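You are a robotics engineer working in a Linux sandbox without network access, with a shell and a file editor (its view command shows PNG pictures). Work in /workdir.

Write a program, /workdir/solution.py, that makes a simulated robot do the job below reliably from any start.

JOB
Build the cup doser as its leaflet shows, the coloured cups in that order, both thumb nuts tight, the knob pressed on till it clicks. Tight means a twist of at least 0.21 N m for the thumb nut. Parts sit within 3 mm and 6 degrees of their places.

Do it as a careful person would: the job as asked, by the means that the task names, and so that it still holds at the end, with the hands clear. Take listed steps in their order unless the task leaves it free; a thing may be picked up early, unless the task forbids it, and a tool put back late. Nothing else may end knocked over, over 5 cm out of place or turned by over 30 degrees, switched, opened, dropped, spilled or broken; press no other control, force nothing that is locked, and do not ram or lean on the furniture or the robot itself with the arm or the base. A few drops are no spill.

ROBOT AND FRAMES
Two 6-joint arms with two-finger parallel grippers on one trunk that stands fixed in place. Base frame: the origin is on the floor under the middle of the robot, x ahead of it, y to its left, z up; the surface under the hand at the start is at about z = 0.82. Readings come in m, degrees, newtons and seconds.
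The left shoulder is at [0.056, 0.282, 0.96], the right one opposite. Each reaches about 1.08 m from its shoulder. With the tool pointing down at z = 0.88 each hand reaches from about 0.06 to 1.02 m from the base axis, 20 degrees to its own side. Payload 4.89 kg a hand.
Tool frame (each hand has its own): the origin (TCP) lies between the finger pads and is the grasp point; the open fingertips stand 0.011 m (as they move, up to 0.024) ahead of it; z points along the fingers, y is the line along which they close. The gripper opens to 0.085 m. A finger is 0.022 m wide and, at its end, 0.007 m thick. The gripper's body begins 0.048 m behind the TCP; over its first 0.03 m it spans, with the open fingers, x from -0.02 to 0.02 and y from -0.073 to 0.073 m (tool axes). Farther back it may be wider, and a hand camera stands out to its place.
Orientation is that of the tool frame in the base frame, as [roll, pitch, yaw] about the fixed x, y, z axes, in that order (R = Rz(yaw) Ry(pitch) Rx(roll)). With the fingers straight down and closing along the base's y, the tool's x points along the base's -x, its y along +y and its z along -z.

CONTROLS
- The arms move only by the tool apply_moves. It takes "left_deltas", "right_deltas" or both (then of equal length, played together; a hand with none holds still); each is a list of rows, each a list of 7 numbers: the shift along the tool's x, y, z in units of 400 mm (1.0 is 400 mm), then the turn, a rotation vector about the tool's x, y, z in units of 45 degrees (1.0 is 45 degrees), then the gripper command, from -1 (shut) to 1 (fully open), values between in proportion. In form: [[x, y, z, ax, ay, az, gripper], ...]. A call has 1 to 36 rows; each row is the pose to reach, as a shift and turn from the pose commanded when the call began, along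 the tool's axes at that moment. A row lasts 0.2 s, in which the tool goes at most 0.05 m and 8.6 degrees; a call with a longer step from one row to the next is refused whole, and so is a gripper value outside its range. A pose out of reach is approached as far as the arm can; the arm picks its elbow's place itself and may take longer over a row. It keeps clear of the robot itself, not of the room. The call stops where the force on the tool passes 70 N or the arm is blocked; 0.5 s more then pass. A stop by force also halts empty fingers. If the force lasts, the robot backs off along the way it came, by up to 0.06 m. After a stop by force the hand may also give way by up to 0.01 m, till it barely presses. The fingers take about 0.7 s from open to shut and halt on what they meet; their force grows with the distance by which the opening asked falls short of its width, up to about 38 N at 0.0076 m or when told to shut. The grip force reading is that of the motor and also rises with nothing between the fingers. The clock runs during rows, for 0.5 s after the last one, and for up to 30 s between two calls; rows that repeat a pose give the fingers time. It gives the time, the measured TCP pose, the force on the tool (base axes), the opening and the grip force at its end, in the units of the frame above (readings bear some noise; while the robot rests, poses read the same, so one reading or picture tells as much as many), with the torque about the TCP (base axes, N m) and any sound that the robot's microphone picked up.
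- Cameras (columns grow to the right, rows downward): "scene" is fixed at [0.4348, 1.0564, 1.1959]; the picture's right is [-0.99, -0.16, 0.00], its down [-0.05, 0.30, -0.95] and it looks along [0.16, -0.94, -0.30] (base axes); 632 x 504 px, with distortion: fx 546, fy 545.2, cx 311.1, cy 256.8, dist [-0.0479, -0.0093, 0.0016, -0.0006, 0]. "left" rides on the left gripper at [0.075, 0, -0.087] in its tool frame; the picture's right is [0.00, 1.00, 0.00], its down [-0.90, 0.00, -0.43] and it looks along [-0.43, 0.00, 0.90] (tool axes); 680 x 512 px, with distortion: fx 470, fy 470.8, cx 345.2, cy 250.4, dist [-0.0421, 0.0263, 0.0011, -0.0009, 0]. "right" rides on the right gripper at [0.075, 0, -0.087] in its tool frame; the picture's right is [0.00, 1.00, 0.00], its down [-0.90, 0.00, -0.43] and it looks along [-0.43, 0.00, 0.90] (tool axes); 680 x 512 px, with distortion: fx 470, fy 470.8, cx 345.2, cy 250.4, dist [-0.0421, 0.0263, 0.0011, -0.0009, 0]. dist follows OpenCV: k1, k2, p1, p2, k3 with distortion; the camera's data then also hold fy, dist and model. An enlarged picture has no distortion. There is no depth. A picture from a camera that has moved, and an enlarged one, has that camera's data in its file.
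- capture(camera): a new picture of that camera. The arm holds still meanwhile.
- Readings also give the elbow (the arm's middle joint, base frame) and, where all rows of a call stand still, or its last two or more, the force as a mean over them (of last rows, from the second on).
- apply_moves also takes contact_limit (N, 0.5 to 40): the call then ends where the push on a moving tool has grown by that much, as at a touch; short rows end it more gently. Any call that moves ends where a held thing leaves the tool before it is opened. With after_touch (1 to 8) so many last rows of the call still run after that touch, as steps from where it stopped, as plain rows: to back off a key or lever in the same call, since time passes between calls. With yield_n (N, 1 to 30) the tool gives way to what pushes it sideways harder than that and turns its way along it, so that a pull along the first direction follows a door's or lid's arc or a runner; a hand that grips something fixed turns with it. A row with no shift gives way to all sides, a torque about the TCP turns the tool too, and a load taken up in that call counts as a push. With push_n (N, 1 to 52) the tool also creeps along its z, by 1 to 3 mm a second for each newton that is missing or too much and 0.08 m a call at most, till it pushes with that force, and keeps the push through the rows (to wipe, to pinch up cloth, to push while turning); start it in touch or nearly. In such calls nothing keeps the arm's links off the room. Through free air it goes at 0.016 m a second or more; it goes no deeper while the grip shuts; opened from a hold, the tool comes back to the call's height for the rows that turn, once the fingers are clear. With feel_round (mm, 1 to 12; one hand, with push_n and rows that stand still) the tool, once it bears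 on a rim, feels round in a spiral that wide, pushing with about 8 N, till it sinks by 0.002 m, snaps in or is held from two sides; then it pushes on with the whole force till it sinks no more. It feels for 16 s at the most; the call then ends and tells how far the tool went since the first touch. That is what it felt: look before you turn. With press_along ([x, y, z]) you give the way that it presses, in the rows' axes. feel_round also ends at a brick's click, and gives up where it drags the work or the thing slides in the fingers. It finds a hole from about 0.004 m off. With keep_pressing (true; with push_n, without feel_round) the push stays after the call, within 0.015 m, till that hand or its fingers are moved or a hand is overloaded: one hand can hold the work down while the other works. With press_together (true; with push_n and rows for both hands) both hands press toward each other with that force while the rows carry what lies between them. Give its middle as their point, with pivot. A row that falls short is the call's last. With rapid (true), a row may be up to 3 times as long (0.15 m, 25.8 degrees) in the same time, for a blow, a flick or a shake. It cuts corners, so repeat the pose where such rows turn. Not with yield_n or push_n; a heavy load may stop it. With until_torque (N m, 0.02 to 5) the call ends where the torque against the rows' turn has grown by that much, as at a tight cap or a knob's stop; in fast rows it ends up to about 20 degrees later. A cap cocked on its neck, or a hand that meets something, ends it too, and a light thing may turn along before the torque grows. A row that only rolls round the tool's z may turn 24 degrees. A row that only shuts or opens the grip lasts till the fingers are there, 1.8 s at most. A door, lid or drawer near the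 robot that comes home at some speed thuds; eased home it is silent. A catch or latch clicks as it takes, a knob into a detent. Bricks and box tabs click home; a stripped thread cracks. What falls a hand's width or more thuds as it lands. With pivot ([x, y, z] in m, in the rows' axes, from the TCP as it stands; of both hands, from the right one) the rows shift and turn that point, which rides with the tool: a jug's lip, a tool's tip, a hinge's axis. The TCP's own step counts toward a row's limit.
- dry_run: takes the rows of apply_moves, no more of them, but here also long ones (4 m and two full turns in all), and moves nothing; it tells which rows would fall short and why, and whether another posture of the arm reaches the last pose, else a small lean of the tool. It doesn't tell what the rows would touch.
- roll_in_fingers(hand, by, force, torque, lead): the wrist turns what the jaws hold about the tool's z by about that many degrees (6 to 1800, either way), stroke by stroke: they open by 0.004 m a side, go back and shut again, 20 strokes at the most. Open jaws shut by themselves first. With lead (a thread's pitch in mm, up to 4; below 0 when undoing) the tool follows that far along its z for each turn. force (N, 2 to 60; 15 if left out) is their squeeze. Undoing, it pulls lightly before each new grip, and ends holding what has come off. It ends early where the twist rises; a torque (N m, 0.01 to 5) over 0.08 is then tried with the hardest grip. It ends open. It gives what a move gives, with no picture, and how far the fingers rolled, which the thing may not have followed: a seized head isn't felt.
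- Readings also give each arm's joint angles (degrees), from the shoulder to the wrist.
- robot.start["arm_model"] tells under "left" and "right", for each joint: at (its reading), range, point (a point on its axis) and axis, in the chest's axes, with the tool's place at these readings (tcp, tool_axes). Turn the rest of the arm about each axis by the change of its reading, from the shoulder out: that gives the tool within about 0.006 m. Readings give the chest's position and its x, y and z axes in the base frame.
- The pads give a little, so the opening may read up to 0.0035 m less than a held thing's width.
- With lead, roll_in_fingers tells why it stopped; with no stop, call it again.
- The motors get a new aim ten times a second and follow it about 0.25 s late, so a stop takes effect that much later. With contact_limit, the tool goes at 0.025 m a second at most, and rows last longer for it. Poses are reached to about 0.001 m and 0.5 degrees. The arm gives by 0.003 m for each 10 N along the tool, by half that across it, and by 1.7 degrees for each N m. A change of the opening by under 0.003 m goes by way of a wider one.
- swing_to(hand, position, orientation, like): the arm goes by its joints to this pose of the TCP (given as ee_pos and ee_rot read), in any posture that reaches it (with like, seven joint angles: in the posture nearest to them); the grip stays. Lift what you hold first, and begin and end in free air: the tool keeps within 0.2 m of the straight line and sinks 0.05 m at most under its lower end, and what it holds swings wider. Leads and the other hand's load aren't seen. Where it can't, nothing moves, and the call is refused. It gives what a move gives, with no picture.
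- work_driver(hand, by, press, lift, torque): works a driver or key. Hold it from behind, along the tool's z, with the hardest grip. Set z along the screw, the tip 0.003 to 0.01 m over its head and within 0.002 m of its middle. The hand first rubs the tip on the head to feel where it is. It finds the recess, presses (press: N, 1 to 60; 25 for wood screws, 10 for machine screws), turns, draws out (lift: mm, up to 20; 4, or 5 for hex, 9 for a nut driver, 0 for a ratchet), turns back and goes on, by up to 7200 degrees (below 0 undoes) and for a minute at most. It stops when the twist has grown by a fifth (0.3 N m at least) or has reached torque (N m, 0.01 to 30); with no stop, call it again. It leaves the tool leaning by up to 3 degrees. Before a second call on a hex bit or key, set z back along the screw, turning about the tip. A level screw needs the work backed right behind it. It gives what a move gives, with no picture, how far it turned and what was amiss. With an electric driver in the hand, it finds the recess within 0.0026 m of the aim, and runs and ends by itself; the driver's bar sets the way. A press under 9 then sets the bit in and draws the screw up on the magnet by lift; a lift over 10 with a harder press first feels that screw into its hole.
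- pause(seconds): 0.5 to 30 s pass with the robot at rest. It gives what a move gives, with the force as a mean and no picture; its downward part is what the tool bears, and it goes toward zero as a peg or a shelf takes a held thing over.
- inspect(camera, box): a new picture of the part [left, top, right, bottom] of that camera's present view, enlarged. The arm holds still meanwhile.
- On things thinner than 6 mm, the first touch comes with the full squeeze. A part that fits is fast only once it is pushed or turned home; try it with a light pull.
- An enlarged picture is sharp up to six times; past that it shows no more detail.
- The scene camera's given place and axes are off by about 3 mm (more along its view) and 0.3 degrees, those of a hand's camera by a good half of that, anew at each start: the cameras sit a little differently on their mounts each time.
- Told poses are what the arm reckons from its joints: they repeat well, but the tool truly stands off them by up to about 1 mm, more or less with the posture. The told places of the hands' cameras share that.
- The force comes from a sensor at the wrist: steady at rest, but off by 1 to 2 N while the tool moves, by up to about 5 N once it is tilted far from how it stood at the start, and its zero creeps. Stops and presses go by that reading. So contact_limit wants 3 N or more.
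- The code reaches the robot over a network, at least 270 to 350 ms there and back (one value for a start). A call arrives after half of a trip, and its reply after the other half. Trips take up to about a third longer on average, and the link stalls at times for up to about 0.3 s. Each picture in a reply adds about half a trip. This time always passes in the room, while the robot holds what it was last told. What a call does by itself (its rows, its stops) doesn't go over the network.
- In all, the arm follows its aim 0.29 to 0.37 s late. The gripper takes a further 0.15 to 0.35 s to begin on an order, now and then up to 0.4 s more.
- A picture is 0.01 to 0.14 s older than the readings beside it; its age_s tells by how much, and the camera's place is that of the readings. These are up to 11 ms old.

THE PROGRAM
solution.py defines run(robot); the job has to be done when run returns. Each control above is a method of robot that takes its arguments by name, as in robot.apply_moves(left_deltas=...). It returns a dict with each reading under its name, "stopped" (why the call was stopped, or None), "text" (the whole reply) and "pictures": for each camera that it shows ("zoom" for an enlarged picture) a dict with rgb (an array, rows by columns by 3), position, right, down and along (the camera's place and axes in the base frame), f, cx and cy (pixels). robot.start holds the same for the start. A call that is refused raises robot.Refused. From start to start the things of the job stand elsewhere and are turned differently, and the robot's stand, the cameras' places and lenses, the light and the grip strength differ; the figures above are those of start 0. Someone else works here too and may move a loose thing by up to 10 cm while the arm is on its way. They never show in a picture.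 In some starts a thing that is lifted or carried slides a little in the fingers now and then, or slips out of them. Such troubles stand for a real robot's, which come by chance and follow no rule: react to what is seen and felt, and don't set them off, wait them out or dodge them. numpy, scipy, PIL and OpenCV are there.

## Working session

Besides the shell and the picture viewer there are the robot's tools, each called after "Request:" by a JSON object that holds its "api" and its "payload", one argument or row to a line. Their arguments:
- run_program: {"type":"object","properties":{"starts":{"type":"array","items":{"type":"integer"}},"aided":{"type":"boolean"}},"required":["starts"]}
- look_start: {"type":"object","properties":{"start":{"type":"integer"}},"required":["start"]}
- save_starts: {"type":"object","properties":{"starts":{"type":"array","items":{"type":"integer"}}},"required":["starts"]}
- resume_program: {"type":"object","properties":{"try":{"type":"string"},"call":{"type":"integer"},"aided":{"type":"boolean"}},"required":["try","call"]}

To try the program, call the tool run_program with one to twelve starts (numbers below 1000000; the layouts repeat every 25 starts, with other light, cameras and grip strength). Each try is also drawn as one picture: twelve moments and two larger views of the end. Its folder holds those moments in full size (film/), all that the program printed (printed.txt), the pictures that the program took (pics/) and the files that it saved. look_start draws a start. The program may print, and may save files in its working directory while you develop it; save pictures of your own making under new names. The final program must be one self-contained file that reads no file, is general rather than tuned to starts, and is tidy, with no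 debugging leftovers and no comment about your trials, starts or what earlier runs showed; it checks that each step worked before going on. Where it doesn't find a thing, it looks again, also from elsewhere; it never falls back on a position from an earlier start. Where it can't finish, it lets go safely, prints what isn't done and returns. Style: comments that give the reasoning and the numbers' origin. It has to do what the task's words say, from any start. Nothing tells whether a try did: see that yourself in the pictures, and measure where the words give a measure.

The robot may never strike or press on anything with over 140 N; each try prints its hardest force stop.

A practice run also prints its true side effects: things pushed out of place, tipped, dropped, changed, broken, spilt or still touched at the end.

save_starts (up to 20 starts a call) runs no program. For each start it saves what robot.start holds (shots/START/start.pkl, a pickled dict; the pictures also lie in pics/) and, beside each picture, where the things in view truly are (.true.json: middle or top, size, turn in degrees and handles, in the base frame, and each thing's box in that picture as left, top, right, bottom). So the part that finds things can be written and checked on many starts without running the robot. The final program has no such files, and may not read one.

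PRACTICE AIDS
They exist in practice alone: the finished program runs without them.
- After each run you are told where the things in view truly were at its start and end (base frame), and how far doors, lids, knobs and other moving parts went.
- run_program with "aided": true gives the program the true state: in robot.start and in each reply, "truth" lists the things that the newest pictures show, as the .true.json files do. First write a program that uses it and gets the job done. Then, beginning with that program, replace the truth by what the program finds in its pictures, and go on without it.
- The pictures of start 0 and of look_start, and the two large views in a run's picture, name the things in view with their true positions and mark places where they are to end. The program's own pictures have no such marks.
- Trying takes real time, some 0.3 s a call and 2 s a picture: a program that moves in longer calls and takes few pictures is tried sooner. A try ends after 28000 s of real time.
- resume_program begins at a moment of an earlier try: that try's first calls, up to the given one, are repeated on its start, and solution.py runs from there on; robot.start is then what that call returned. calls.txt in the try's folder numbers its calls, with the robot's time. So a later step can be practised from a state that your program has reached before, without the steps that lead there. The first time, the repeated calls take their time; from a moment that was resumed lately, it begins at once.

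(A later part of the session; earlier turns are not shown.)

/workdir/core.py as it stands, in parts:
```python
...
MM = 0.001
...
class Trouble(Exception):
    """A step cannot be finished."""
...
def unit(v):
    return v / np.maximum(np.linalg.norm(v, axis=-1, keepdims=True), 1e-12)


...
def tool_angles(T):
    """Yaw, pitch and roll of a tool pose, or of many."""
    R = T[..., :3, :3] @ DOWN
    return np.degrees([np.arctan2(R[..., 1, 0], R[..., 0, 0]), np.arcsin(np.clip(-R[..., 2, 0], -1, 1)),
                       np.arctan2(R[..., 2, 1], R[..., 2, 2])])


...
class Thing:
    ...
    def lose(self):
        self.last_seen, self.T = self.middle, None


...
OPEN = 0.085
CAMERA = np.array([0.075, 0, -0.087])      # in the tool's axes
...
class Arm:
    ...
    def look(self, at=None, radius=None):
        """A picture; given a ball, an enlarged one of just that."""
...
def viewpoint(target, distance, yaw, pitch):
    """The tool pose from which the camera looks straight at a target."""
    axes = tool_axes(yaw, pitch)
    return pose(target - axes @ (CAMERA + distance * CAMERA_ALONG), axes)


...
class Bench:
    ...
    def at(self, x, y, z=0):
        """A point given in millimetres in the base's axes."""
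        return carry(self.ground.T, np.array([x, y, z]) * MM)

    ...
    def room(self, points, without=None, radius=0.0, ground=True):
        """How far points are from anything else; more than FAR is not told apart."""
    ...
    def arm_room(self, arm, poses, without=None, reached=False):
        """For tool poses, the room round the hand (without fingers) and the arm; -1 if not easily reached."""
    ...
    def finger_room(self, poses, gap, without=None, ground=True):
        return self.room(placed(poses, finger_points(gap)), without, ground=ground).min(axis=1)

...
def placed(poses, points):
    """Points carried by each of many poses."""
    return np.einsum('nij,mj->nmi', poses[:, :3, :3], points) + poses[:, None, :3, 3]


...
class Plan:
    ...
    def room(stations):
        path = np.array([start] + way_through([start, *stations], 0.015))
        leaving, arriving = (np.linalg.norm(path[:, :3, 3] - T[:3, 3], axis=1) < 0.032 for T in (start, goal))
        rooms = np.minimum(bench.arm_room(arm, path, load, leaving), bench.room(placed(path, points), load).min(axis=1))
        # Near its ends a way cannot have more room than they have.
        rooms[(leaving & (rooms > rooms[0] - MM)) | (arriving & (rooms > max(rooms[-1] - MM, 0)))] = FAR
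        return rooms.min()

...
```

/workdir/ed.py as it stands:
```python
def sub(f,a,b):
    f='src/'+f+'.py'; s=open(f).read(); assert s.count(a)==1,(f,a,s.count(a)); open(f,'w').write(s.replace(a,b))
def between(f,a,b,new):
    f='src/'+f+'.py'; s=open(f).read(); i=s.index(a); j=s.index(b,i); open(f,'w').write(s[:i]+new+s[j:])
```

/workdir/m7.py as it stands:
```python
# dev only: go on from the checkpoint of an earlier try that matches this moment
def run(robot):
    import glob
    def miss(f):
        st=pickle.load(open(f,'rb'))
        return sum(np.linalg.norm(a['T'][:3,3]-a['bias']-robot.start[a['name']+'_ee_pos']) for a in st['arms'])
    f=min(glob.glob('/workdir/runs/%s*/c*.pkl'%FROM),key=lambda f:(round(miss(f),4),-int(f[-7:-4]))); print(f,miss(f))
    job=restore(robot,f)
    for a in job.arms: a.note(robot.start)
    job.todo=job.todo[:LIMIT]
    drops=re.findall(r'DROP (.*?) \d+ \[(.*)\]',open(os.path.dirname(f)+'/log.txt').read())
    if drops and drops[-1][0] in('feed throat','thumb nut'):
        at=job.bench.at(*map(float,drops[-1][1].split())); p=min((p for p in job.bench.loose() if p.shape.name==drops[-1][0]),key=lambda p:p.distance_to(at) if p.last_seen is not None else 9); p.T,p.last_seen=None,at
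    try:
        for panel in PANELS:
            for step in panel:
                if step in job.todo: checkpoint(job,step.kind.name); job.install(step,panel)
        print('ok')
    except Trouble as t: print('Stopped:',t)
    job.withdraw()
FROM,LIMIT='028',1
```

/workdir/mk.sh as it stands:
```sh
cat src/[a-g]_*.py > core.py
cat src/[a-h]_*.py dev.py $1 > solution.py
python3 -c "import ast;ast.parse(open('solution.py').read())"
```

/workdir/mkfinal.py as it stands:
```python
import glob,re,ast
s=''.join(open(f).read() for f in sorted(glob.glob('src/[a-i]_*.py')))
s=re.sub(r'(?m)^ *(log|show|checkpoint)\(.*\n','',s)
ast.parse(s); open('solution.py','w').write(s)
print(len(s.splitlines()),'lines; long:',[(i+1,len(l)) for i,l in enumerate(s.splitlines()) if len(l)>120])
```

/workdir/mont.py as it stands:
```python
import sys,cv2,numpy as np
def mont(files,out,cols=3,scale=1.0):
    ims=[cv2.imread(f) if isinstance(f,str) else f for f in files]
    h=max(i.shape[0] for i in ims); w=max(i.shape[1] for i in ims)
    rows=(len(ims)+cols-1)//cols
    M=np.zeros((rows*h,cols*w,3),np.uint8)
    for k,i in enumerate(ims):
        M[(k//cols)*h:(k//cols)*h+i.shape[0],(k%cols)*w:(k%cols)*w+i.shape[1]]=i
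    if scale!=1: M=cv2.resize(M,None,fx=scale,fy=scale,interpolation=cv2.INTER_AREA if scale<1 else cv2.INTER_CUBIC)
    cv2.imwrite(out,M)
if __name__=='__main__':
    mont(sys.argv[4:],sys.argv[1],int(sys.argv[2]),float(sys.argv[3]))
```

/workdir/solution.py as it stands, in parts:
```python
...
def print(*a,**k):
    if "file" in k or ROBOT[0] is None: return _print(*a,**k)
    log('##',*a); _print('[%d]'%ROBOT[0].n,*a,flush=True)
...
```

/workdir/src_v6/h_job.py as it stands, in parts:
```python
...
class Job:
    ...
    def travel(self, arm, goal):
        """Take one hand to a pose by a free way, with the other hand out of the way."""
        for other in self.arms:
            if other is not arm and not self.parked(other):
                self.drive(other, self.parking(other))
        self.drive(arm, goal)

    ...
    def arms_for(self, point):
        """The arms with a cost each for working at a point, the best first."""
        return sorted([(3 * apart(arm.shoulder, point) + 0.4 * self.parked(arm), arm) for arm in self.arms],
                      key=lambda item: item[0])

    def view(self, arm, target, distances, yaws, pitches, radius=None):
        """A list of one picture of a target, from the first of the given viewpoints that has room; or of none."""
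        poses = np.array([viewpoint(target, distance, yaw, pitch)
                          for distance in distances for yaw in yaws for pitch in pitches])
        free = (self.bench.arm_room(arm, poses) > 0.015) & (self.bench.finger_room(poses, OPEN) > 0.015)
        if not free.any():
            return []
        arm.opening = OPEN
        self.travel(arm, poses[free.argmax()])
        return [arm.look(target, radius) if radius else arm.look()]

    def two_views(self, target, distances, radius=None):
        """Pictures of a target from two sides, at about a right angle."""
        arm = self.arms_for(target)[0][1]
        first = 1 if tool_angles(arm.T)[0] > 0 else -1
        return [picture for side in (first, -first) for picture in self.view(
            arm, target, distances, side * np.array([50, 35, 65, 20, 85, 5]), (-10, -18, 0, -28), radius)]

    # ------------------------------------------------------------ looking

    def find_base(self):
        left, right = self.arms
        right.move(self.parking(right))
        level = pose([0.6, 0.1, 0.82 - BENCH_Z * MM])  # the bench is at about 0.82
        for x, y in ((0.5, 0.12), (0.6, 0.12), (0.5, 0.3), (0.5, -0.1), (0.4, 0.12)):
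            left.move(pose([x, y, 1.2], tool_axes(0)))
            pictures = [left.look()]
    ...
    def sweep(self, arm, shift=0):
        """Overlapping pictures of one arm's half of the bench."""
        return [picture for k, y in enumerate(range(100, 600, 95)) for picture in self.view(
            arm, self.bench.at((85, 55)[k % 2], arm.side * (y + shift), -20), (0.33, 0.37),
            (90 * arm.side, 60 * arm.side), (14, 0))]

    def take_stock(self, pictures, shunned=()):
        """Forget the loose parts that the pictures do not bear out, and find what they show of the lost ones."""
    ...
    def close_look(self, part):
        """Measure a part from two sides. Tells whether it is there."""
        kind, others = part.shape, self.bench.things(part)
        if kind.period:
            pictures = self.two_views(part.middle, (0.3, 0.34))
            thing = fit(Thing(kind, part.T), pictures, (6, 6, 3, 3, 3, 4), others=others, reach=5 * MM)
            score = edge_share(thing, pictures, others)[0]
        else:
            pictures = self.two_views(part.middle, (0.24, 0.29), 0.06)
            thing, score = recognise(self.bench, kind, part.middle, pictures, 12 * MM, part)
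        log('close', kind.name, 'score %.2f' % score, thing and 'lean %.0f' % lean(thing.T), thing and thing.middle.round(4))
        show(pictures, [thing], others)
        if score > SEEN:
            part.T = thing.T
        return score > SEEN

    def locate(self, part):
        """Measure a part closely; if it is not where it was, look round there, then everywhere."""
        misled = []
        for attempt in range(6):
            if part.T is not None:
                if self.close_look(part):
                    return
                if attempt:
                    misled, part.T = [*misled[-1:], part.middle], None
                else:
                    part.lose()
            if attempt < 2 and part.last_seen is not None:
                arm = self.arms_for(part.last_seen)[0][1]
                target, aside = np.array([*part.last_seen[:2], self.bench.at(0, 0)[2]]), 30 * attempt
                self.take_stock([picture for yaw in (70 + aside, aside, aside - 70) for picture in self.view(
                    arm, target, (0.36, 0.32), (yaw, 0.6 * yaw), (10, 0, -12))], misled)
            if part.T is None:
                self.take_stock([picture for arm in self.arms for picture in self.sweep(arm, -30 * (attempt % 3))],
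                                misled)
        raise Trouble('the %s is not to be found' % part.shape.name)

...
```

View /tmp/a.jpg

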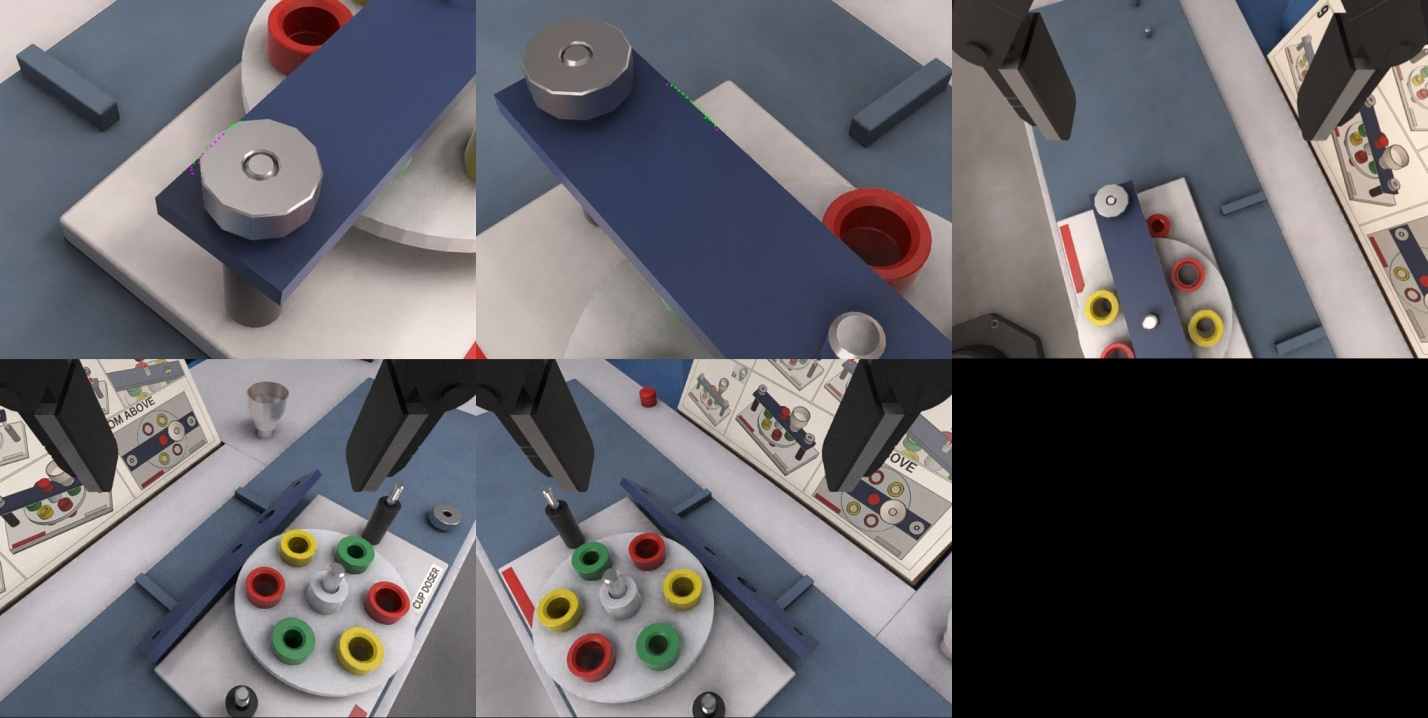

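```bash
cd /workdir && PYTHONPATH=. python3 - <<'E'
from ed import *
between('h_job','''    def view(self, arm, target''','''    # ------------------------------------------------------------ looking''','''    def view(self, arm, target, distances, yaws, pitches, part=None):
        """A list of one picture of a target, from the first of the given viewpoints that has room; or of none.

        If the target is a small part, the picture is enlarged and, if that can be, nothing stands in its way.
        """
        poses = np.array([viewpoint(target, distance, yaw, pitch)
                          for distance in distances for yaw in yaws for pitch in pitches])
        merit = 1 * (np.minimum(self.bench.arm_room(arm, poses), self.bench.finger_room(poses, OPEN)) > 0.015)
        if not merit.any():
            return []
        if part:
            sights = target + np.arange(0.02, 0.13, 0.005)[:, None, None] * unit(placed(poses, [CAMERA])[:, 0] - target)
            merit *= 1 + (self.bench.room(sights, part, ground=False).min(axis=0) > 3 * MM)
        arm.opening = OPEN
        self.travel(arm, poses[merit.argmax()])
        return [arm.look(target, 0.06) if part else arm.look()]

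    def two_views(self, target, distances, part=None):
        """Pictures of a target from two sides, at about a right angle."""
        arm = self.arms_for(target)[0][1]
        first, yaws = 1 if tool_angles(arm.T)[0] > 0 else -1, np.array([50, 35, 65, 20, 85, 5, 105, 125, 145])
        return [picture for side in (first, -first)
                for picture in self.view(arm, target, distances, side * yaws, (-10, -18, 0, -28), part)]

''')
sub('h_job','self.two_views(part.middle, (0.24, 0.29), 0.06)','self.two_views(part.middle, (0.24, 0.29), part)')
sub('h_job','''                    misled, part.T = [*misled[-1:], part.middle], None
''','''                    misled, part.T = [*misled[-1:], part.middle] if attempt != 3 else [], None
''')
E
sed -n '/    def locate/,/raise Trouble/p' src/h_job.py; grep -n "^\[54[0-9]\]" runs/031_start168/log.txt | head -5 | cut -c1-140; ls runs/031_start168/c*.pkl | tail -3
```

```text
    def locate(self, part):
        """Measure a part closely; if it is not where it was, look round there, then everywhere."""
        misled = []
        for attempt in range(6):
            if part.T is not None:
                if self.close_look(part):
                    return
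                if attempt:
                    misled, part.T = [*misled[-1:], part.middle] if attempt != 3 else [], None
                else:
                    part.lose()
            if attempt < 2 and part.last_seen is not None:
                arm = self.arms_for(part.last_seen)[0][1]
                target, aside = np.array([*part.last_seen[:2], self.bench.at(0, 0)[2]]), 30 * attempt
                self.take_stock([picture for yaw in (70 + aside, aside, aside - 70) for picture in self.view(
                    arm, target, (0.36, 0.32), (yaw, 0.6 * yaw), (10, 0, -12))], misled)
            if part.T is None:
                self.take_stock([picture for arm in self.arms for picture in self.sweep(arm, -30 * (attempt % 3))],
                                misled)
        raise Trouble('the %s is not to be found' % part.shape.name)
279:[541] hover share 0.91 [0.1 0.3 0. ]
280:[544] grip gap 25.6 of 26.0 miss [-0.4  0.2  0.2] [ 0.5 -1.4 -0.4] 26.0
281:[546] DROP knob 11 [ 72. 114. 125.]
282:[547] TRUTH {'name': 'spindle knob', 'centre': [0.748, 0.168, 0.858], 'yaw': -129.0, 'tilt': 172, 'foot_top_z': [0.845, 0.871]}
283:[547] ## Trying again: the knob slipped out of the fingers
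runs/031_start168/c479.pkl
runs/031_start168/c534.pkl
runs/031_start168/c689.pkl
```

```bash
cd /workdir && PYTHONPATH=. python3 - <<'E'
from ed import *
between('h_job','''    def locate(self, part):''','''    # ------------------------------------------------------------ handling''','''    def search(self, part, attempt, misled):
        """Look for a lost part: round where it was last seen, then everywhere, each time from other places."""
        if attempt < 2 and part.last_seen is not None:
            arm = self.arms_for(part.last_seen)[0][1]
            target = np.array([*part.last_seen[:2], self.bench.at(0, 0)[2]])
            self.take_stock([picture for yaw in np.array([70, 0, -70]) + 30 * attempt for picture in self.view(
                arm, target, (0.36, 0.32), (yaw, 0.6 * yaw), (10, 0, -12))], misled)
        if part.T is None:
            self.take_stock([picture for arm in self.arms for picture in self.sweep(arm, -30 * (attempt % 3))], misled)

    def locate(self, part):
        """Measure a part closely, wherever it has got to."""
        if part.T is not None:
            if self.close_look(part):
                return
            part.lose()
        misled = []
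        for attempt in range(6):
            self.search(part, attempt, misled)
            if part.T is None:
                misled.clear()  # a lead may have been given up too soon
            elif self.close_look(part):
                return
            else:
                misled.append(part.middle)
                part.T = None
        raise Trouble('the %s is not to be found' % part.shape.name)

''')
E
sed -i "s/FROM,LIMIT='028',1/FROM,LIMIT='031',2/; s/in('feed throat','thumb nut')/in('feed throat','thumb nut','knob')/" m7.py; sh mk.sh m7.py
```

```text
(no output)
```

Request:
{"api": "resume_program", "payload": {
  "try": "031_start168",
  "call": 689,
  "aided": true
}}

```text
start 168: the program ran to its end; ended at 2172 s after 13 calls; force stops 0; side effects: none; picture: runs/032_start168/film.png
truly, at the start (base frame, m): brass collar middle [0.709, 0.487, 0.839], turned 172.0 degrees; cup wheel middle [0.796, 0.315, 0.845], turned -90.0 degrees; green dose cup middle [0.921, -0.176, 0.84], turned 100.0 degrees; yellow dose cup middle [0.81, -0.432, 0.84], turned 173.0 degrees; red dose cup middle [0.717, -0.218, 0.85], turned -150.0 degrees; green dose cup middle [0.645, -0.112, 0.85], turned -91.0 degrees; yellow dose cup middle [0.947, -0.29, 0.84], turned -11.0 degrees; red dose cup middle [0.712, -0.381, 0.84], turned -155.0 degrees; blue bridge middle [0.846, 0.09, 0.846], turned -90.0 degrees; feed throat middle [0.788, -0.249, 0.862], turned 169.0 degrees; black spacer middle [0.704, 0.427, 0.855], turned 99.0 degrees; black spacer middle [0.902, 0.171, 0.846], turned 19.0 degrees; thumb nut middle [0.855, -0.148, 0.838], turned -32.0 degrees; thumb nut middle [0.742, -0.316, 0.838], turned 6.0 degrees; spindle knob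 middle [0.913, 0.392, 0.831], turned 43.0 degrees; doser base middle [0.72, 0.09, 0.875], turned -90.0 degrees
truly, at the end (base frame, m): cup wheel middle [0.719, 0.09, 0.879], turned -90.0 degrees; green dose cup middle [0.719, 0.042, 0.866], turned 120.0 degrees; yellow dose cup middle [0.76, 0.066, 0.866], turned -43.0 degrees; red dose cup middle [0.761, 0.114, 0.866], turned -151.0 degrees; yellow dose cup middle [0.679, 0.113, 0.866], turned 147.0 degrees; red dose cup middle [0.678, 0.066, 0.866], turned -160.0 degrees; blue bridge middle [0.72, 0.089, 0.901], turned -90.0 degrees; feed throat middle [0.788, -0.249, 0.862], turned 169.0 degrees; black spacer middle [0.72, -0.016, 0.871], turned 99.0 degrees; black spacer middle [0.72, 0.194, 0.871], turned 14.0 degrees; thumb nut middle [0.72, 0.195, 0.913], turned -119.0 degrees; thumb nut middle [0.72, -0.015, 0.913], turned -28.0 degrees; spindle knob middle [0.748, 0.168, 0.858], turned -129.0 degrees
truly, parts that move: reset button slides from 0 (shut) to 4 (open) mm: -0 at the start, -0 to -0 on the way, -0 at the end; gauge plunger slides from 0 (shut) to 45 (open) mm: -0 at the start, -0 to -0 on the way, -0 at the end
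/workdir/runs/031_start168/c689.pkl 0.000912682219390871
[701] Stopped: there is no room to grip the knob
```

```bash
cd /workdir && grep -v "stock .* 0\.[01][0-9] " runs/032_start168/log.txt | cut -c1-160; ls runs/032_start168; python3 mont.py /tmp/a.jpg 2 0.7 runs/032_start168/o*a.jpg runs/032_start168/o*b.jpg
```

```text
[689] ===== knob t=0 cpu=1
[696] stock knob 0.57 [0.747 0.169 0.865] 11
[701] close knob score 0.69 lean 170 [0.7469 0.1679 0.8609]
[701] ## Stopped: there is no room to grip the knob
c689.pkl
calls.txt
film
film.png
log.txt
o701a.jpg
o701b.jpg
pics
printed.txt
solution.py
```

View /tmp/a.jpg

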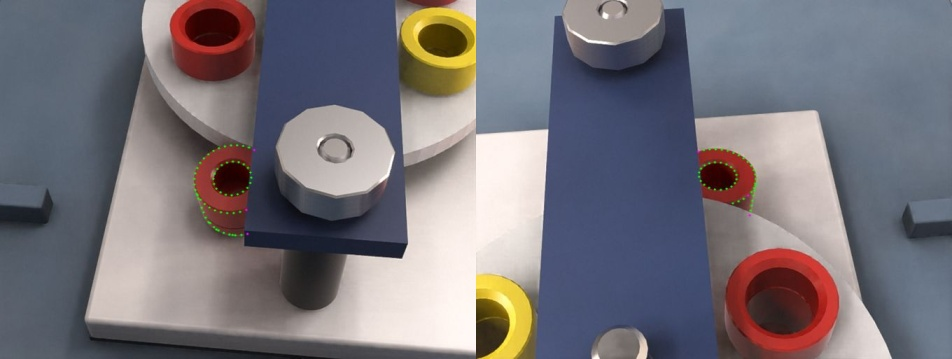

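```bash
cd /workdir && python3 mkfinal.py && python3 - <<'E'
import ast,re,builtins
s=open('solution.py').read(); t=ast.parse(s)
names=set(re.findall(r'[A-Za-z_]\w*',s))
defs=[n.name for n in ast.walk(t) if isinstance(n,(ast.FunctionDef,ast.ClassDef))]+[x.id for n in t.body if isinstance(n,ast.Assign) for tg in n.targets for x in ast.walk(tg) if isinstance(x,ast.Name)]
print('once only:',[d for d in defs if len(re.findall(r'\b%s\b'%d,s))<2])
for f in ast.walk(t):
    if isinstance(f,ast.FunctionDef):
        st={x.id for x in ast.walk(f) if isinstance(x,ast.Name) and isinstance(x.ctx,ast.Store)}|{a.arg for a in f.args.args}
        ld={x.id for x in ast.walk(f) if isinstance(x,ast.Name) and isinstance(x.ctx,ast.Load)}
        if st-ld-{'_','self'}: print('unused in',f.name,st-ld-{'_','self'})
stored={x.id for x in ast.walk(t) if isinstance(x,ast.Name) and isinstance(x.ctx,ast.Store)}|{a.arg for f in ast.walk(t) if isinstance(f,(ast.FunctionDef,ast.Lambda)) for a in f.args.args+[x for x in (f.args.vararg,f.args.kwarg) if x]}|set(defs)|set(dir(builtins))|{'np','cv2','functools','itertools','Rotation','trouble','mishap','refusal'}
print('undefined:',{x.id for x in ast.walk(t) if isinstance(x,ast.Name)}-stored)
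attrs=set(re.findall(r'self\.(\w+)',s)); print('attr once:',[a for a in attrs if len(re.findall(r'\.%s\b'%a,s))<2])
print([ (i+1,l.strip()) for i,l in enumerate(s.splitlines()) if re.search(r'\b(log|show|checkpoint|tail|open|truth|pickle)\(',l)])
E
grep -n -i "trial\|earlier\|start [0-9]\|debug\|practice\|runs\b" solution.py; sed -n '/^def best_place/,/^# -.* planning/p' solution.py
```

```text
1954 lines; long: [(1058, 121)]
once only: []
undefined: set()
attr once: ['tune', 'find_base', 'hues', 'put_in', 'force', 'install', 'press', 'review', 'make_room', 'search', 'tighten', 'bring']
[(373, 'return np.log(self.smooth())'), (379, 'red, green, blue = np.moveaxis(np.log(rgb + 10), -1, 0)')]
567:    A long straight edge nearby matches a good share, but all of it runs one way. So, judged
def best_place(kind, axes, middles, pictures):
    """Of many places for the middle of a part so turned, the one where most of its edges show: merit and pose."""
    centre = middles.mean(axis=0)
    T, merits = pose(centre - axes @ kind.middle, axes), np.zeros(len(middles))
    for picture in pictures:
        points, tangents = kind.edges(carry(inverse(T), picture.eye))
        points = carry(T, points)
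        pixels = picture.project(points)
        dx, dy = (picture.project(points + MM * tangents @ axes.T) - pixels).T
        directions = np.round(np.arctan2(dx, -dy) * 8 / np.pi).astype(int) % 8
        # The outline is slid over the maps as a whole, so each of its points adds a patch of them.
        maps, shrink = picture.rough_edges
        slides = np.round((picture.project(middles) - picture.project(centre)) * shrink).astype(int)
        first, size = slides.min(axis=0), np.ptp(slides, axis=0) + 1
        total = np.zeros(size[::-1], np.float32)
        for direction, at in zip(directions, (pixels + 0.5) * shrink + 1.5 + first + (size - 1) / 2):
            total += cv2.getRectSubPix(maps[direction], size.tolist(), at.tolist())
        column, row = (slides - first).T
        merits += (total[row, column] - NEUTRAL * len(points)) / np.sqrt(len(points))
    return merits.max(), shifted(T, middles[merits.argmax()] - centre)


def recognise(bench, kind, near, pictures, spread, without=None):
    """The pose of a round part near a point that the pictures bear out best, and how well (0 to 1)."""
    pictures = [p for p in pictures if p.shows(near[None])[0]]
    if not pictures:
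        return None, 0.0
    others, offsets = bench.things(without), np.arange(-spread, spread + 1e-6, 2 * MM)

    def judged(T, perched=False, reach=2.5):
        thing = fit(Thing(kind, T), pictures, (4, 4, 4, 8, 8, 8), others=others, reach=reach * MM)
        share, count = edge_share(thing, pictures, others, evenly=True)
        # A part neither floats nor sinks into the bench, but it may lean on another or dip into a hole.
        hull = carry(thing.T, np.vstack([kind.hull, kind.skin]))
        astray = max(bench.room(hull, without).min(), -GROUND.distance(carry(inverse(bench.ground.T), hull)).min())
        match = colour_match(thing, pictures) / (1 if perched else 1 + (max(astray - 1.5 * MM, 0) / (5 * MM)) ** 2)
        # Of two poses that fit equally well, the one that explains more edges is the better.
        return (share - 0.3) * np.sqrt(count) * match, thing, share * match * min(count / 50, 1)

    def best_of(leans, yaw_step, low, high):
        """The likeliest poses with these leans and with the lowest point between two heights."""
        found, places = [], [*near[:2], 0] + grid(offsets, offsets, np.arange(low, high + MM, 2 * MM)).reshape(-1, 3)
        for angle in leans:
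            if angle <= 90 or not kind.two_ended:
                drop = ((kind.hull - kind.middle) @ turn('y', angle)[2]).min()
                rough = sorted((best_place(kind, turn('z', yaw) @ turn('y', angle), places - drop * UP, pictures)
                                for yaw in (range(0, 360, yaw_step) if angle % 180 else [0])), key=lambda r: -r[0])
                found += rough[:1] + [r for r in rough if r[1][:3, 2] @ rough[0][1][:3, 2] < 0][:1]
        return [judged(T @ pose(axes=turn('z', spin)))
                for _, T in sorted(found, key=lambda r: -r[0])[:4] for spin in range(0, kind.period or 1, 5)]

    def best():
        return max(found, key=lambda item: item[0])

    heights = bench.height(near + np.vstack([ring(share * (spread + kind.size / 2), 12) for share in (0.5, 1)]), without)
    low, high = heights.min(), min(heights.max(), heights.min() + SLAB)
    if kind is WHEEL:  # leaning on the pins; it is large, so the angles are tried finely
        found = best_of(range(15, 66, 5), 10, low, high)
        return best()[1:]
    found = best_of((0, 180, kind.lying), 15, low, high)
    if without:  # the pose that it was last seen in
        found.append(judged(without.T))
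    found += [judged(T, True) for shape, T in bench.perches if shape is kind and apart(T[:3, 3], near) < spread + 0.03]
    # On a step, such as the board's edge, a part may lean at any angle.
    aslant = (15, 30, 45, 60, 90, 105, 120, 140, 160)
    if high > low:
        found += best_of(aslant, 20, low, high)
    if any(part.shape is kind and part.last_seen is not None for part in bench.parts):
        # It has fallen, so it may lie anyhow, and on the doser at any height.
        if BASE.distance(carry(inverse(bench.base.T), near) * [1, 1, 0]) < 0.01:
            for low in np.arange(bench.at(0, 0, BOARD_Z)[2], bench.at(0, 0, POST_TOP)[2], SLAB)[::-1]:
                if best()[2] < SURE:
                    found += best_of((0, 180, kind.lying, *aslant), 20, low, low + SLAB)
        for step in np.random.default_rng(0).normal(size=(24, 6)) * np.repeat([3 * MM, np.radians(9)], 3):
            if 0.15 < best()[2] < SURE:
                found.append(judged(nudged(best()[1].T, step, best()[1].middle), reach=4))
    return best()[1:]


# ---------------------------------------------------------------- planning
```

```bash
cd /workdir && wc -l src/*.py solution.py && cat mkfinal.py && cat src/f_find.py
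```

```text
   105 src/a_head.py
   221 src/b_shapes.py
   268 src/c_vision.py
   168 src/d_arm.py
    94 src/e_bench.py
   227 src/f_find.py
   239 src/g_plan.py
   643 src/h_job.py
    15 src/i_run.py
  1954 solution.py
  3934 total
import glob,re,ast
s=''.join(open(f).read() for f in sorted(glob.glob('src/[a-i]_*.py')))
s=re.sub(r'(?m)^ *(log|show|checkpoint)\(.*\n','',s)
ast.parse(s); open('solution.py','w').write(s)
print(len(s.splitlines()),'lines; long:',[(i+1,len(l)) for i,l in enumerate(s.splitlines()) if len(l)>120])
# ---------------------------------------------------------------- finding things

PITCH = 2 * MM  # of the views from above
SLAB = 24 * MM  # within such a range of heights a part looks about the same size
SURE = 0.6


def grid(*ranges):
    return np.stack(np.meshgrid(*ranges, indexing='ij'), axis=-1)


def from_above(pictures, image_of, points):
    """What the pictures show at a grid of points, one layer each; NaN where one sees nothing."""
    layers = np.array([picture.sample(image_of(picture), picture.project(points)) for picture in pictures])
    layers[~np.array([picture.shows(points) for picture in pictures])] = np.nan
    return layers


def merged(layers):
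    """The mean of the layers that see a place; elsewhere the mean of all."""
    count = np.isfinite(layers).sum(axis=0)
    return np.where(count > 0, np.nansum(layers, axis=0) / np.maximum(count, 1), np.nanmean(layers)).astype(np.float32)


def base_look(x, y):
    look = np.zeros(x.shape + (3,))
    look[(np.abs(x) < 74) & (np.abs(y) < 125)] = 1
    look[np.hypot(x - OUTLET[0], y - OUTLET[1]) < OUTLET[3]] = -1
    look[(x > STRIPE[0]) & (x < STRIPE[1]) & (y > STRIPE[2]) & (y < STRIPE[3])] = (1, -1, -1)
    return look, (np.abs(x) < 80) & (np.abs(y) < 131)


def wheel_look(x, y):
    holes = np.any([np.hypot(x - a, y - b) < 12.85 for a, b in CUP_HOLES], axis=0)
    return (np.hypot(x, y) < 72) - 2.0 * holes, np.hypot(x, y) < 80


def bridge_look(x, y):
    holes = (np.hypot(x, y + CUP_CIRCLE) < 10.4) | (np.hypot(x, y) < 6.6)
    return ((np.abs(x) < 21) & (np.abs(y) < 122)) - 1.0 * holes, (np.abs(x) < 29) & (np.abs(y) < 130)


def spot(pictures, image_of, frame, look_of, yaws):
    """The pose in the plane z = 0 of a frame at which a flat pattern matches best."""
    half = 68
    xs, ys = np.arange(-150, 200) * PITCH, np.arange(-340, 340) * PITCH
    view = merged(from_above(pictures, image_of, carry(frame, grid(xs, ys, [0.0])[:, :, 0])))
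    # A trace of ripple keeps the match defined where the view is blank.
    view += np.random.default_rng(0).normal(0, 0.03, view.shape).astype(np.float32)
    offsets = np.arange(-half, half + 1) * PITCH / MM
    found = []
    for yaw in yaws:
        look, mask = look_of(*np.moveaxis(grid(offsets, offsets) @ turn('z', yaw)[:2, :2], -1, 0))
        match = cv2.matchTemplate(view, look.astype(np.float32), cv2.TM_CCOEFF_NORMED, mask=mask.astype(np.uint8))
        _, value, _, (column, row) = cv2.minMaxLoc(np.nan_to_num(match, posinf=0))
        found.append((value, frame @ pose([xs[row + half], ys[column + half], 0], turn('z', yaw))))
    return max(found, key=lambda item: item[0])[1]


def find_flat(bench, kind, pictures):
    """The wheel or the bridge where it matches best, and how well (0 to 1)."""
    image_of, look_of, yaws, spins = {
        WHEEL: (lambda p: p.tone().mean(axis=-1), wheel_look, range(-30, 30, 6), [0]),
        BRIDGE: (lambda p: p.likeness('navy'), bridge_look, range(-90, 90, 4), [0, 180])}[kind]
    best, others = (None, 0.0), bench.things()
    # As a rule it lies level on the bench, the board or its rests; if dropped, higher up and aslant.
    for height, slant in ((BOARD_Z, 2), (-8, 12), (15, 12), (40, 12), (65, 12)):
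        T = spot(pictures, image_of, shifted(bench.ground.T, (height + 8) * MM * UP), look_of, yaws)
        for spin, rise in itertools.product(spins, (-10, 0, 12)):
            thing = Thing(kind, T @ pose((rise - 8) * MM * UP, turn('z', spin)))
            for reach in (10, 5)[slant < 5:]:
                fit(thing, pictures, (10, 10, slant, slant, slant, 5), others=others, reach=reach * MM)
            best = max(best, (thing, edge_share(thing, pictures, others)[0]), key=lambda item: item[1])
        if best[1] > 0.55:
            break
    return best


def edge_tensor(picture):
    """The products of the slopes, scaled so that faint edges count as much as bold ones."""
    gx, gy = picture.slopes
    terms = np.stack([(a * b).sum(axis=-1) for a, b in ((gx, gx), (gy, gy), (gx, gy))], axis=-1)
    return cv2.GaussianBlur(terms / (terms[..., :1] + terms[..., 1:2] + (2 * picture.faint) ** 2), (0, 0), 1.5)


def suspects(bench, kind, pictures, count, without=None):
    """Places where there is most sign of a kind that no known thing accounts for."""
    metal = kind.colour == 'metal'

    def evidence(picture):
        free = 1 - picture.fingers
        for thing in bench.things(without):
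            if thing.shape.size < 0.06:
                free &= 1 - picture.covered_by(carry(thing.T, thing.shape.hull))
            elif metal:  # a part may lie on a large thing, so only its edges are left out
                for pixel in picture.project(outline(picture, thing)[0]).astype(int).tolist():
                    cv2.circle(free, pixel, 3, 0, -1)
        free = cv2.erode(free, None, iterations=5 if metal else 2)
        return edge_tensor(picture) * free[..., None] if metal else picture.likeness(kind.colour) * free

    xs, ys = np.arange(-50, 180) * PITCH, np.arange(-320, 321) * PITCH
    points = carry(bench.ground.T, grid(xs, ys, [0.0])[:, :, 0])
    points[..., 2] = bench.height(points, without) + 8 * MM
    free = ~((xs[:, None] > 0.229) & (ys > -0.16))  # the leaflet stands there, and then the bench ends
    for shape in FIXTURES:
        free &= shape.distance(carry(inverse(bench.ground.T), points)) > 5 * MM
    if kind.colour == 'black':  # so is the floor in the shadow before the bench
        free[xs < -0.085] = False
    if metal:  # the print on the labels of board and base is all edges
        free[np.ix_(xs < -0.048, (ys > 0.3) & (ys < 0.435))] = False
        free[np.ix_((xs > -0.074) & (xs < -0.056), (ys > -0.118) & (ys < -0.054))] = False
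    layers = from_above(pictures, evidence, points)
    seen, sigma = np.isfinite(layers), 0.55 * kind.size / PITCH
    layers[:, ~free] = 0
    if metal:
        # Metal has the grey of the bench. It is told by edges that run every way; straight ones do not count.
        pooled = [cv2.GaussianBlur(np.nan_to_num(layer), (0, 0), sigma) for layer in layers]
        xx, yy, xy = np.moveaxis(pooled, -1, 0)
        layers, seen = 4 * (xx + yy - np.hypot(xx - yy, 2 * xy)), seen[..., 0]
    view = (np.where(seen, layers, 0).sum(axis=0) / np.maximum(seen.sum(axis=0), 1)).astype(np.float32)
    if not metal:
        # A blob of the part's size curves down every way; a long edge or a wide area does not.
        smooth = cv2.GaussianBlur(view, (0, 0), sigma)
        xx, yy, xy = (cv2.Sobel(smooth, cv2.CV_32F, *by, scale=sigma ** 2 / 4) for by in ((2, 0), (0, 2), (1, 1)))
        view = -(xx + yy) - 0.7 * np.hypot(xx - yy, 2 * xy)
    view[~free] = 0
    places = []
    while len(places) < count and view.max() > 0.02:
        row, column = np.unravel_index(view.argmax(), view.shape)
        places.append(points[row, column])
        cv2.circle(view, (int(column), int(row)), int((kind.size + 4 * MM) / PITCH), 0, -1)
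    return places


def colour_match(thing, pictures):
    """How well a thing's outline is filled with its colour, and holds all of it (0 to 1)."""
    values, kind = [], thing.shape
    for picture in pictures:
        if picture.shows(thing.middle[None])[0]:
            body = picture.covered_by(carry(thing.T, kind.hull))
            away = cv2.distanceTransform(1 - body, cv2.DIST_L2, 3) / picture.scale(thing.middle)
            like, free = picture.likeness(kind.colour), picture.fingers == 0
            halo = (away > 1.5 * MM) & (away < 7 * MM) & free
            spill = like[halo].mean() if halo.any() and kind.colour not in ('metal', 'white') else 0
            values.append(min(like[(body > 0) & free].sum() / max((body * free).sum(), 1) / 0.7, 1) * (1 - spill))
    return float(np.mean(values)) if values else 0.0


def best_place(kind, axes, middles, pictures):
    """Of many places for the middle of a part so turned, the one where most of its edges show: merit and pose."""
    centre = middles.mean(axis=0)
    T, merits = pose(centre - axes @ kind.middle, axes), np.zeros(len(middles))
    for picture in pictures:
        points, tangents = kind.edges(carry(inverse(T), picture.eye))
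        points = carry(T, points)
        pixels = picture.project(points)
        dx, dy = (picture.project(points + MM * tangents @ axes.T) - pixels).T
        directions = np.round(np.arctan2(dx, -dy) * 8 / np.pi).astype(int) % 8
        # The outline is slid over the maps as a whole, so each of its points adds a patch of them.
        maps, shrink = picture.rough_edges
        slides = np.round((picture.project(middles) - picture.project(centre)) * shrink).astype(int)
        first, size = slides.min(axis=0), np.ptp(slides, axis=0) + 1
        total = np.zeros(size[::-1], np.float32)
        for direction, at in zip(directions, (pixels + 0.5) * shrink + 1.5 + first + (size - 1) / 2):
            total += cv2.getRectSubPix(maps[direction], size.tolist(), at.tolist())
        column, row = (slides - first).T
        merits += (total[row, column] - NEUTRAL * len(points)) / np.sqrt(len(points))
    return merits.max(), shifted(T, middles[merits.argmax()] - centre)


def recognise(bench, kind, near, pictures, spread, without=None):
    """The pose of a round part near a point that the pictures bear out best, and how well (0 to 1)."""
    pictures = [p for p in pictures if p.shows(near[None])[0]]
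    if not pictures:
        return None, 0.0
    others, offsets = bench.things(without), np.arange(-spread, spread + 1e-6, 2 * MM)

    def judged(T, perched=False, reach=2.5):
        thing = fit(Thing(kind, T), pictures, (4, 4, 4, 8, 8, 8), others=others, reach=reach * MM)
        share, count = edge_share(thing, pictures, others, evenly=True)
        # A part neither floats nor sinks into the bench, but it may lean on another or dip into a hole.
        hull = carry(thing.T, np.vstack([kind.hull, kind.skin]))
        astray = max(bench.room(hull, without).min(), -GROUND.distance(carry(inverse(bench.ground.T), hull)).min())
        match = colour_match(thing, pictures) / (1 if perched else 1 + (max(astray - 1.5 * MM, 0) / (5 * MM)) ** 2)
        # Of two poses that fit equally well, the one that explains more edges is the better.
        return (share - 0.3) * np.sqrt(count) * match, thing, share * match * min(count / 50, 1)

    def best_of(leans, yaw_step, low, high):
        """The likeliest poses with these leans and with the lowest point between two heights."""
        found, places = [], [*near[:2], 0] + grid(offsets, offsets, np.arange(low, high + MM, 2 * MM)).reshape(-1, 3)
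        for angle in leans:
            if angle <= 90 or not kind.two_ended:
                drop = ((kind.hull - kind.middle) @ turn('y', angle)[2]).min()
                rough = sorted((best_place(kind, turn('z', yaw) @ turn('y', angle), places - drop * UP, pictures)
                                for yaw in (range(0, 360, yaw_step) if angle % 180 else [0])), key=lambda r: -r[0])
                found += rough[:1] + [r for r in rough if r[1][:3, 2] @ rough[0][1][:3, 2] < 0][:1]
        return [judged(T @ pose(axes=turn('z', spin)))
                for _, T in sorted(found, key=lambda r: -r[0])[:4] for spin in range(0, kind.period or 1, 5)]

    def best():
        return max(found, key=lambda item: item[0])

    heights = bench.height(near + np.vstack([ring(share * (spread + kind.size / 2), 12) for share in (0.5, 1)]), without)
    low, high = heights.min(), min(heights.max(), heights.min() + SLAB)
    if kind is WHEEL:  # leaning on the pins; it is large, so the angles are tried finely
        found = best_of(range(15, 66, 5), 10, low, high)
        return best()[1:]
    found = best_of((0, 180, kind.lying), 15, low, high)
    if without:  # the pose that it was last seen in
        found.append(judged(without.T))
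    found += [judged(T, True) for shape, T in bench.perches if shape is kind and apart(T[:3, 3], near) < spread + 0.03]
    # On a step, such as the board's edge, a part may lean at any angle.
    aslant = (15, 30, 45, 60, 90, 105, 120, 140, 160)
    if high > low:
        found += best_of(aslant, 20, low, high)
    if any(part.shape is kind and part.last_seen is not None for part in bench.parts):
        # It has fallen, so it may lie anyhow, and on the doser at any height.
        if BASE.distance(carry(inverse(bench.base.T), near) * [1, 1, 0]) < 0.01:
            for low in np.arange(bench.at(0, 0, BOARD_Z)[2], bench.at(0, 0, POST_TOP)[2], SLAB)[::-1]:
                if best()[2] < SURE:
                    found += best_of((0, 180, kind.lying, *aslant), 20, low, low + SLAB)
        for step in np.random.default_rng(0).normal(size=(24, 6)) * np.repeat([3 * MM, np.radians(9)], 3):
            if 0.15 < best()[2] < SURE:
                found.append(judged(nudged(best()[1].T, step, best()[1].middle), reach=4))
    return best()[1:]
```

```bash
cd /workdir && grep -n "force" src/d_arm.py | head -40; grep -n "\.force\b" src/*.py
```

```text
37:        self.force = np.array(reply[self.name + '_ft_force'])
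126:        log('roll', reply['fingers rolled'], reply['stopped'], self.force, self.last_joint)
src/d_arm.py:37:        self.force = np.array(reply[self.name + '_ft_force'])
src/d_arm.py:126:        log('roll', reply['fingers rolled'], reply['stopped'], self.force, self.last_joint)
src/h_job.py:260:        log('grip', 'gap %.1f of %.1f' % (arm.gap / MM, plan.hold.width / MM), 'miss', ((arm.T[:3, 3] - goal[:3, 3]) / MM).round(1), arm.force.round(1), arm.reply[arm.name + '_grasp_force'])
src/h_job.py:317:        log('down', arm.reply['stopped'] and 'touch', ((part.T[:3, 3] - goal[:3, 3]) / MM).round(1), arm.force.round(1))
src/h_job.py:418:                log('lowered', arm.reply['stopped'] and 'touch', ((part.T[:3, 3] - goal[:3, 3]) / MM).round(1), arm.force.round(1), arm.heard)
src/h_job.py:427:            log('felt', tail(arm.reply), ((part.T[:3, 3] - goal[:3, 3]) / MM).round(1), arm.force.round(1))
src/h_job.py:476:        log('pressed', arm.reply['stopped'] and 'touch', ((arm.T[:3, 3] - tool[:3, 3]) / MM).round(1), arm.force.round(1), arm.heard)
```

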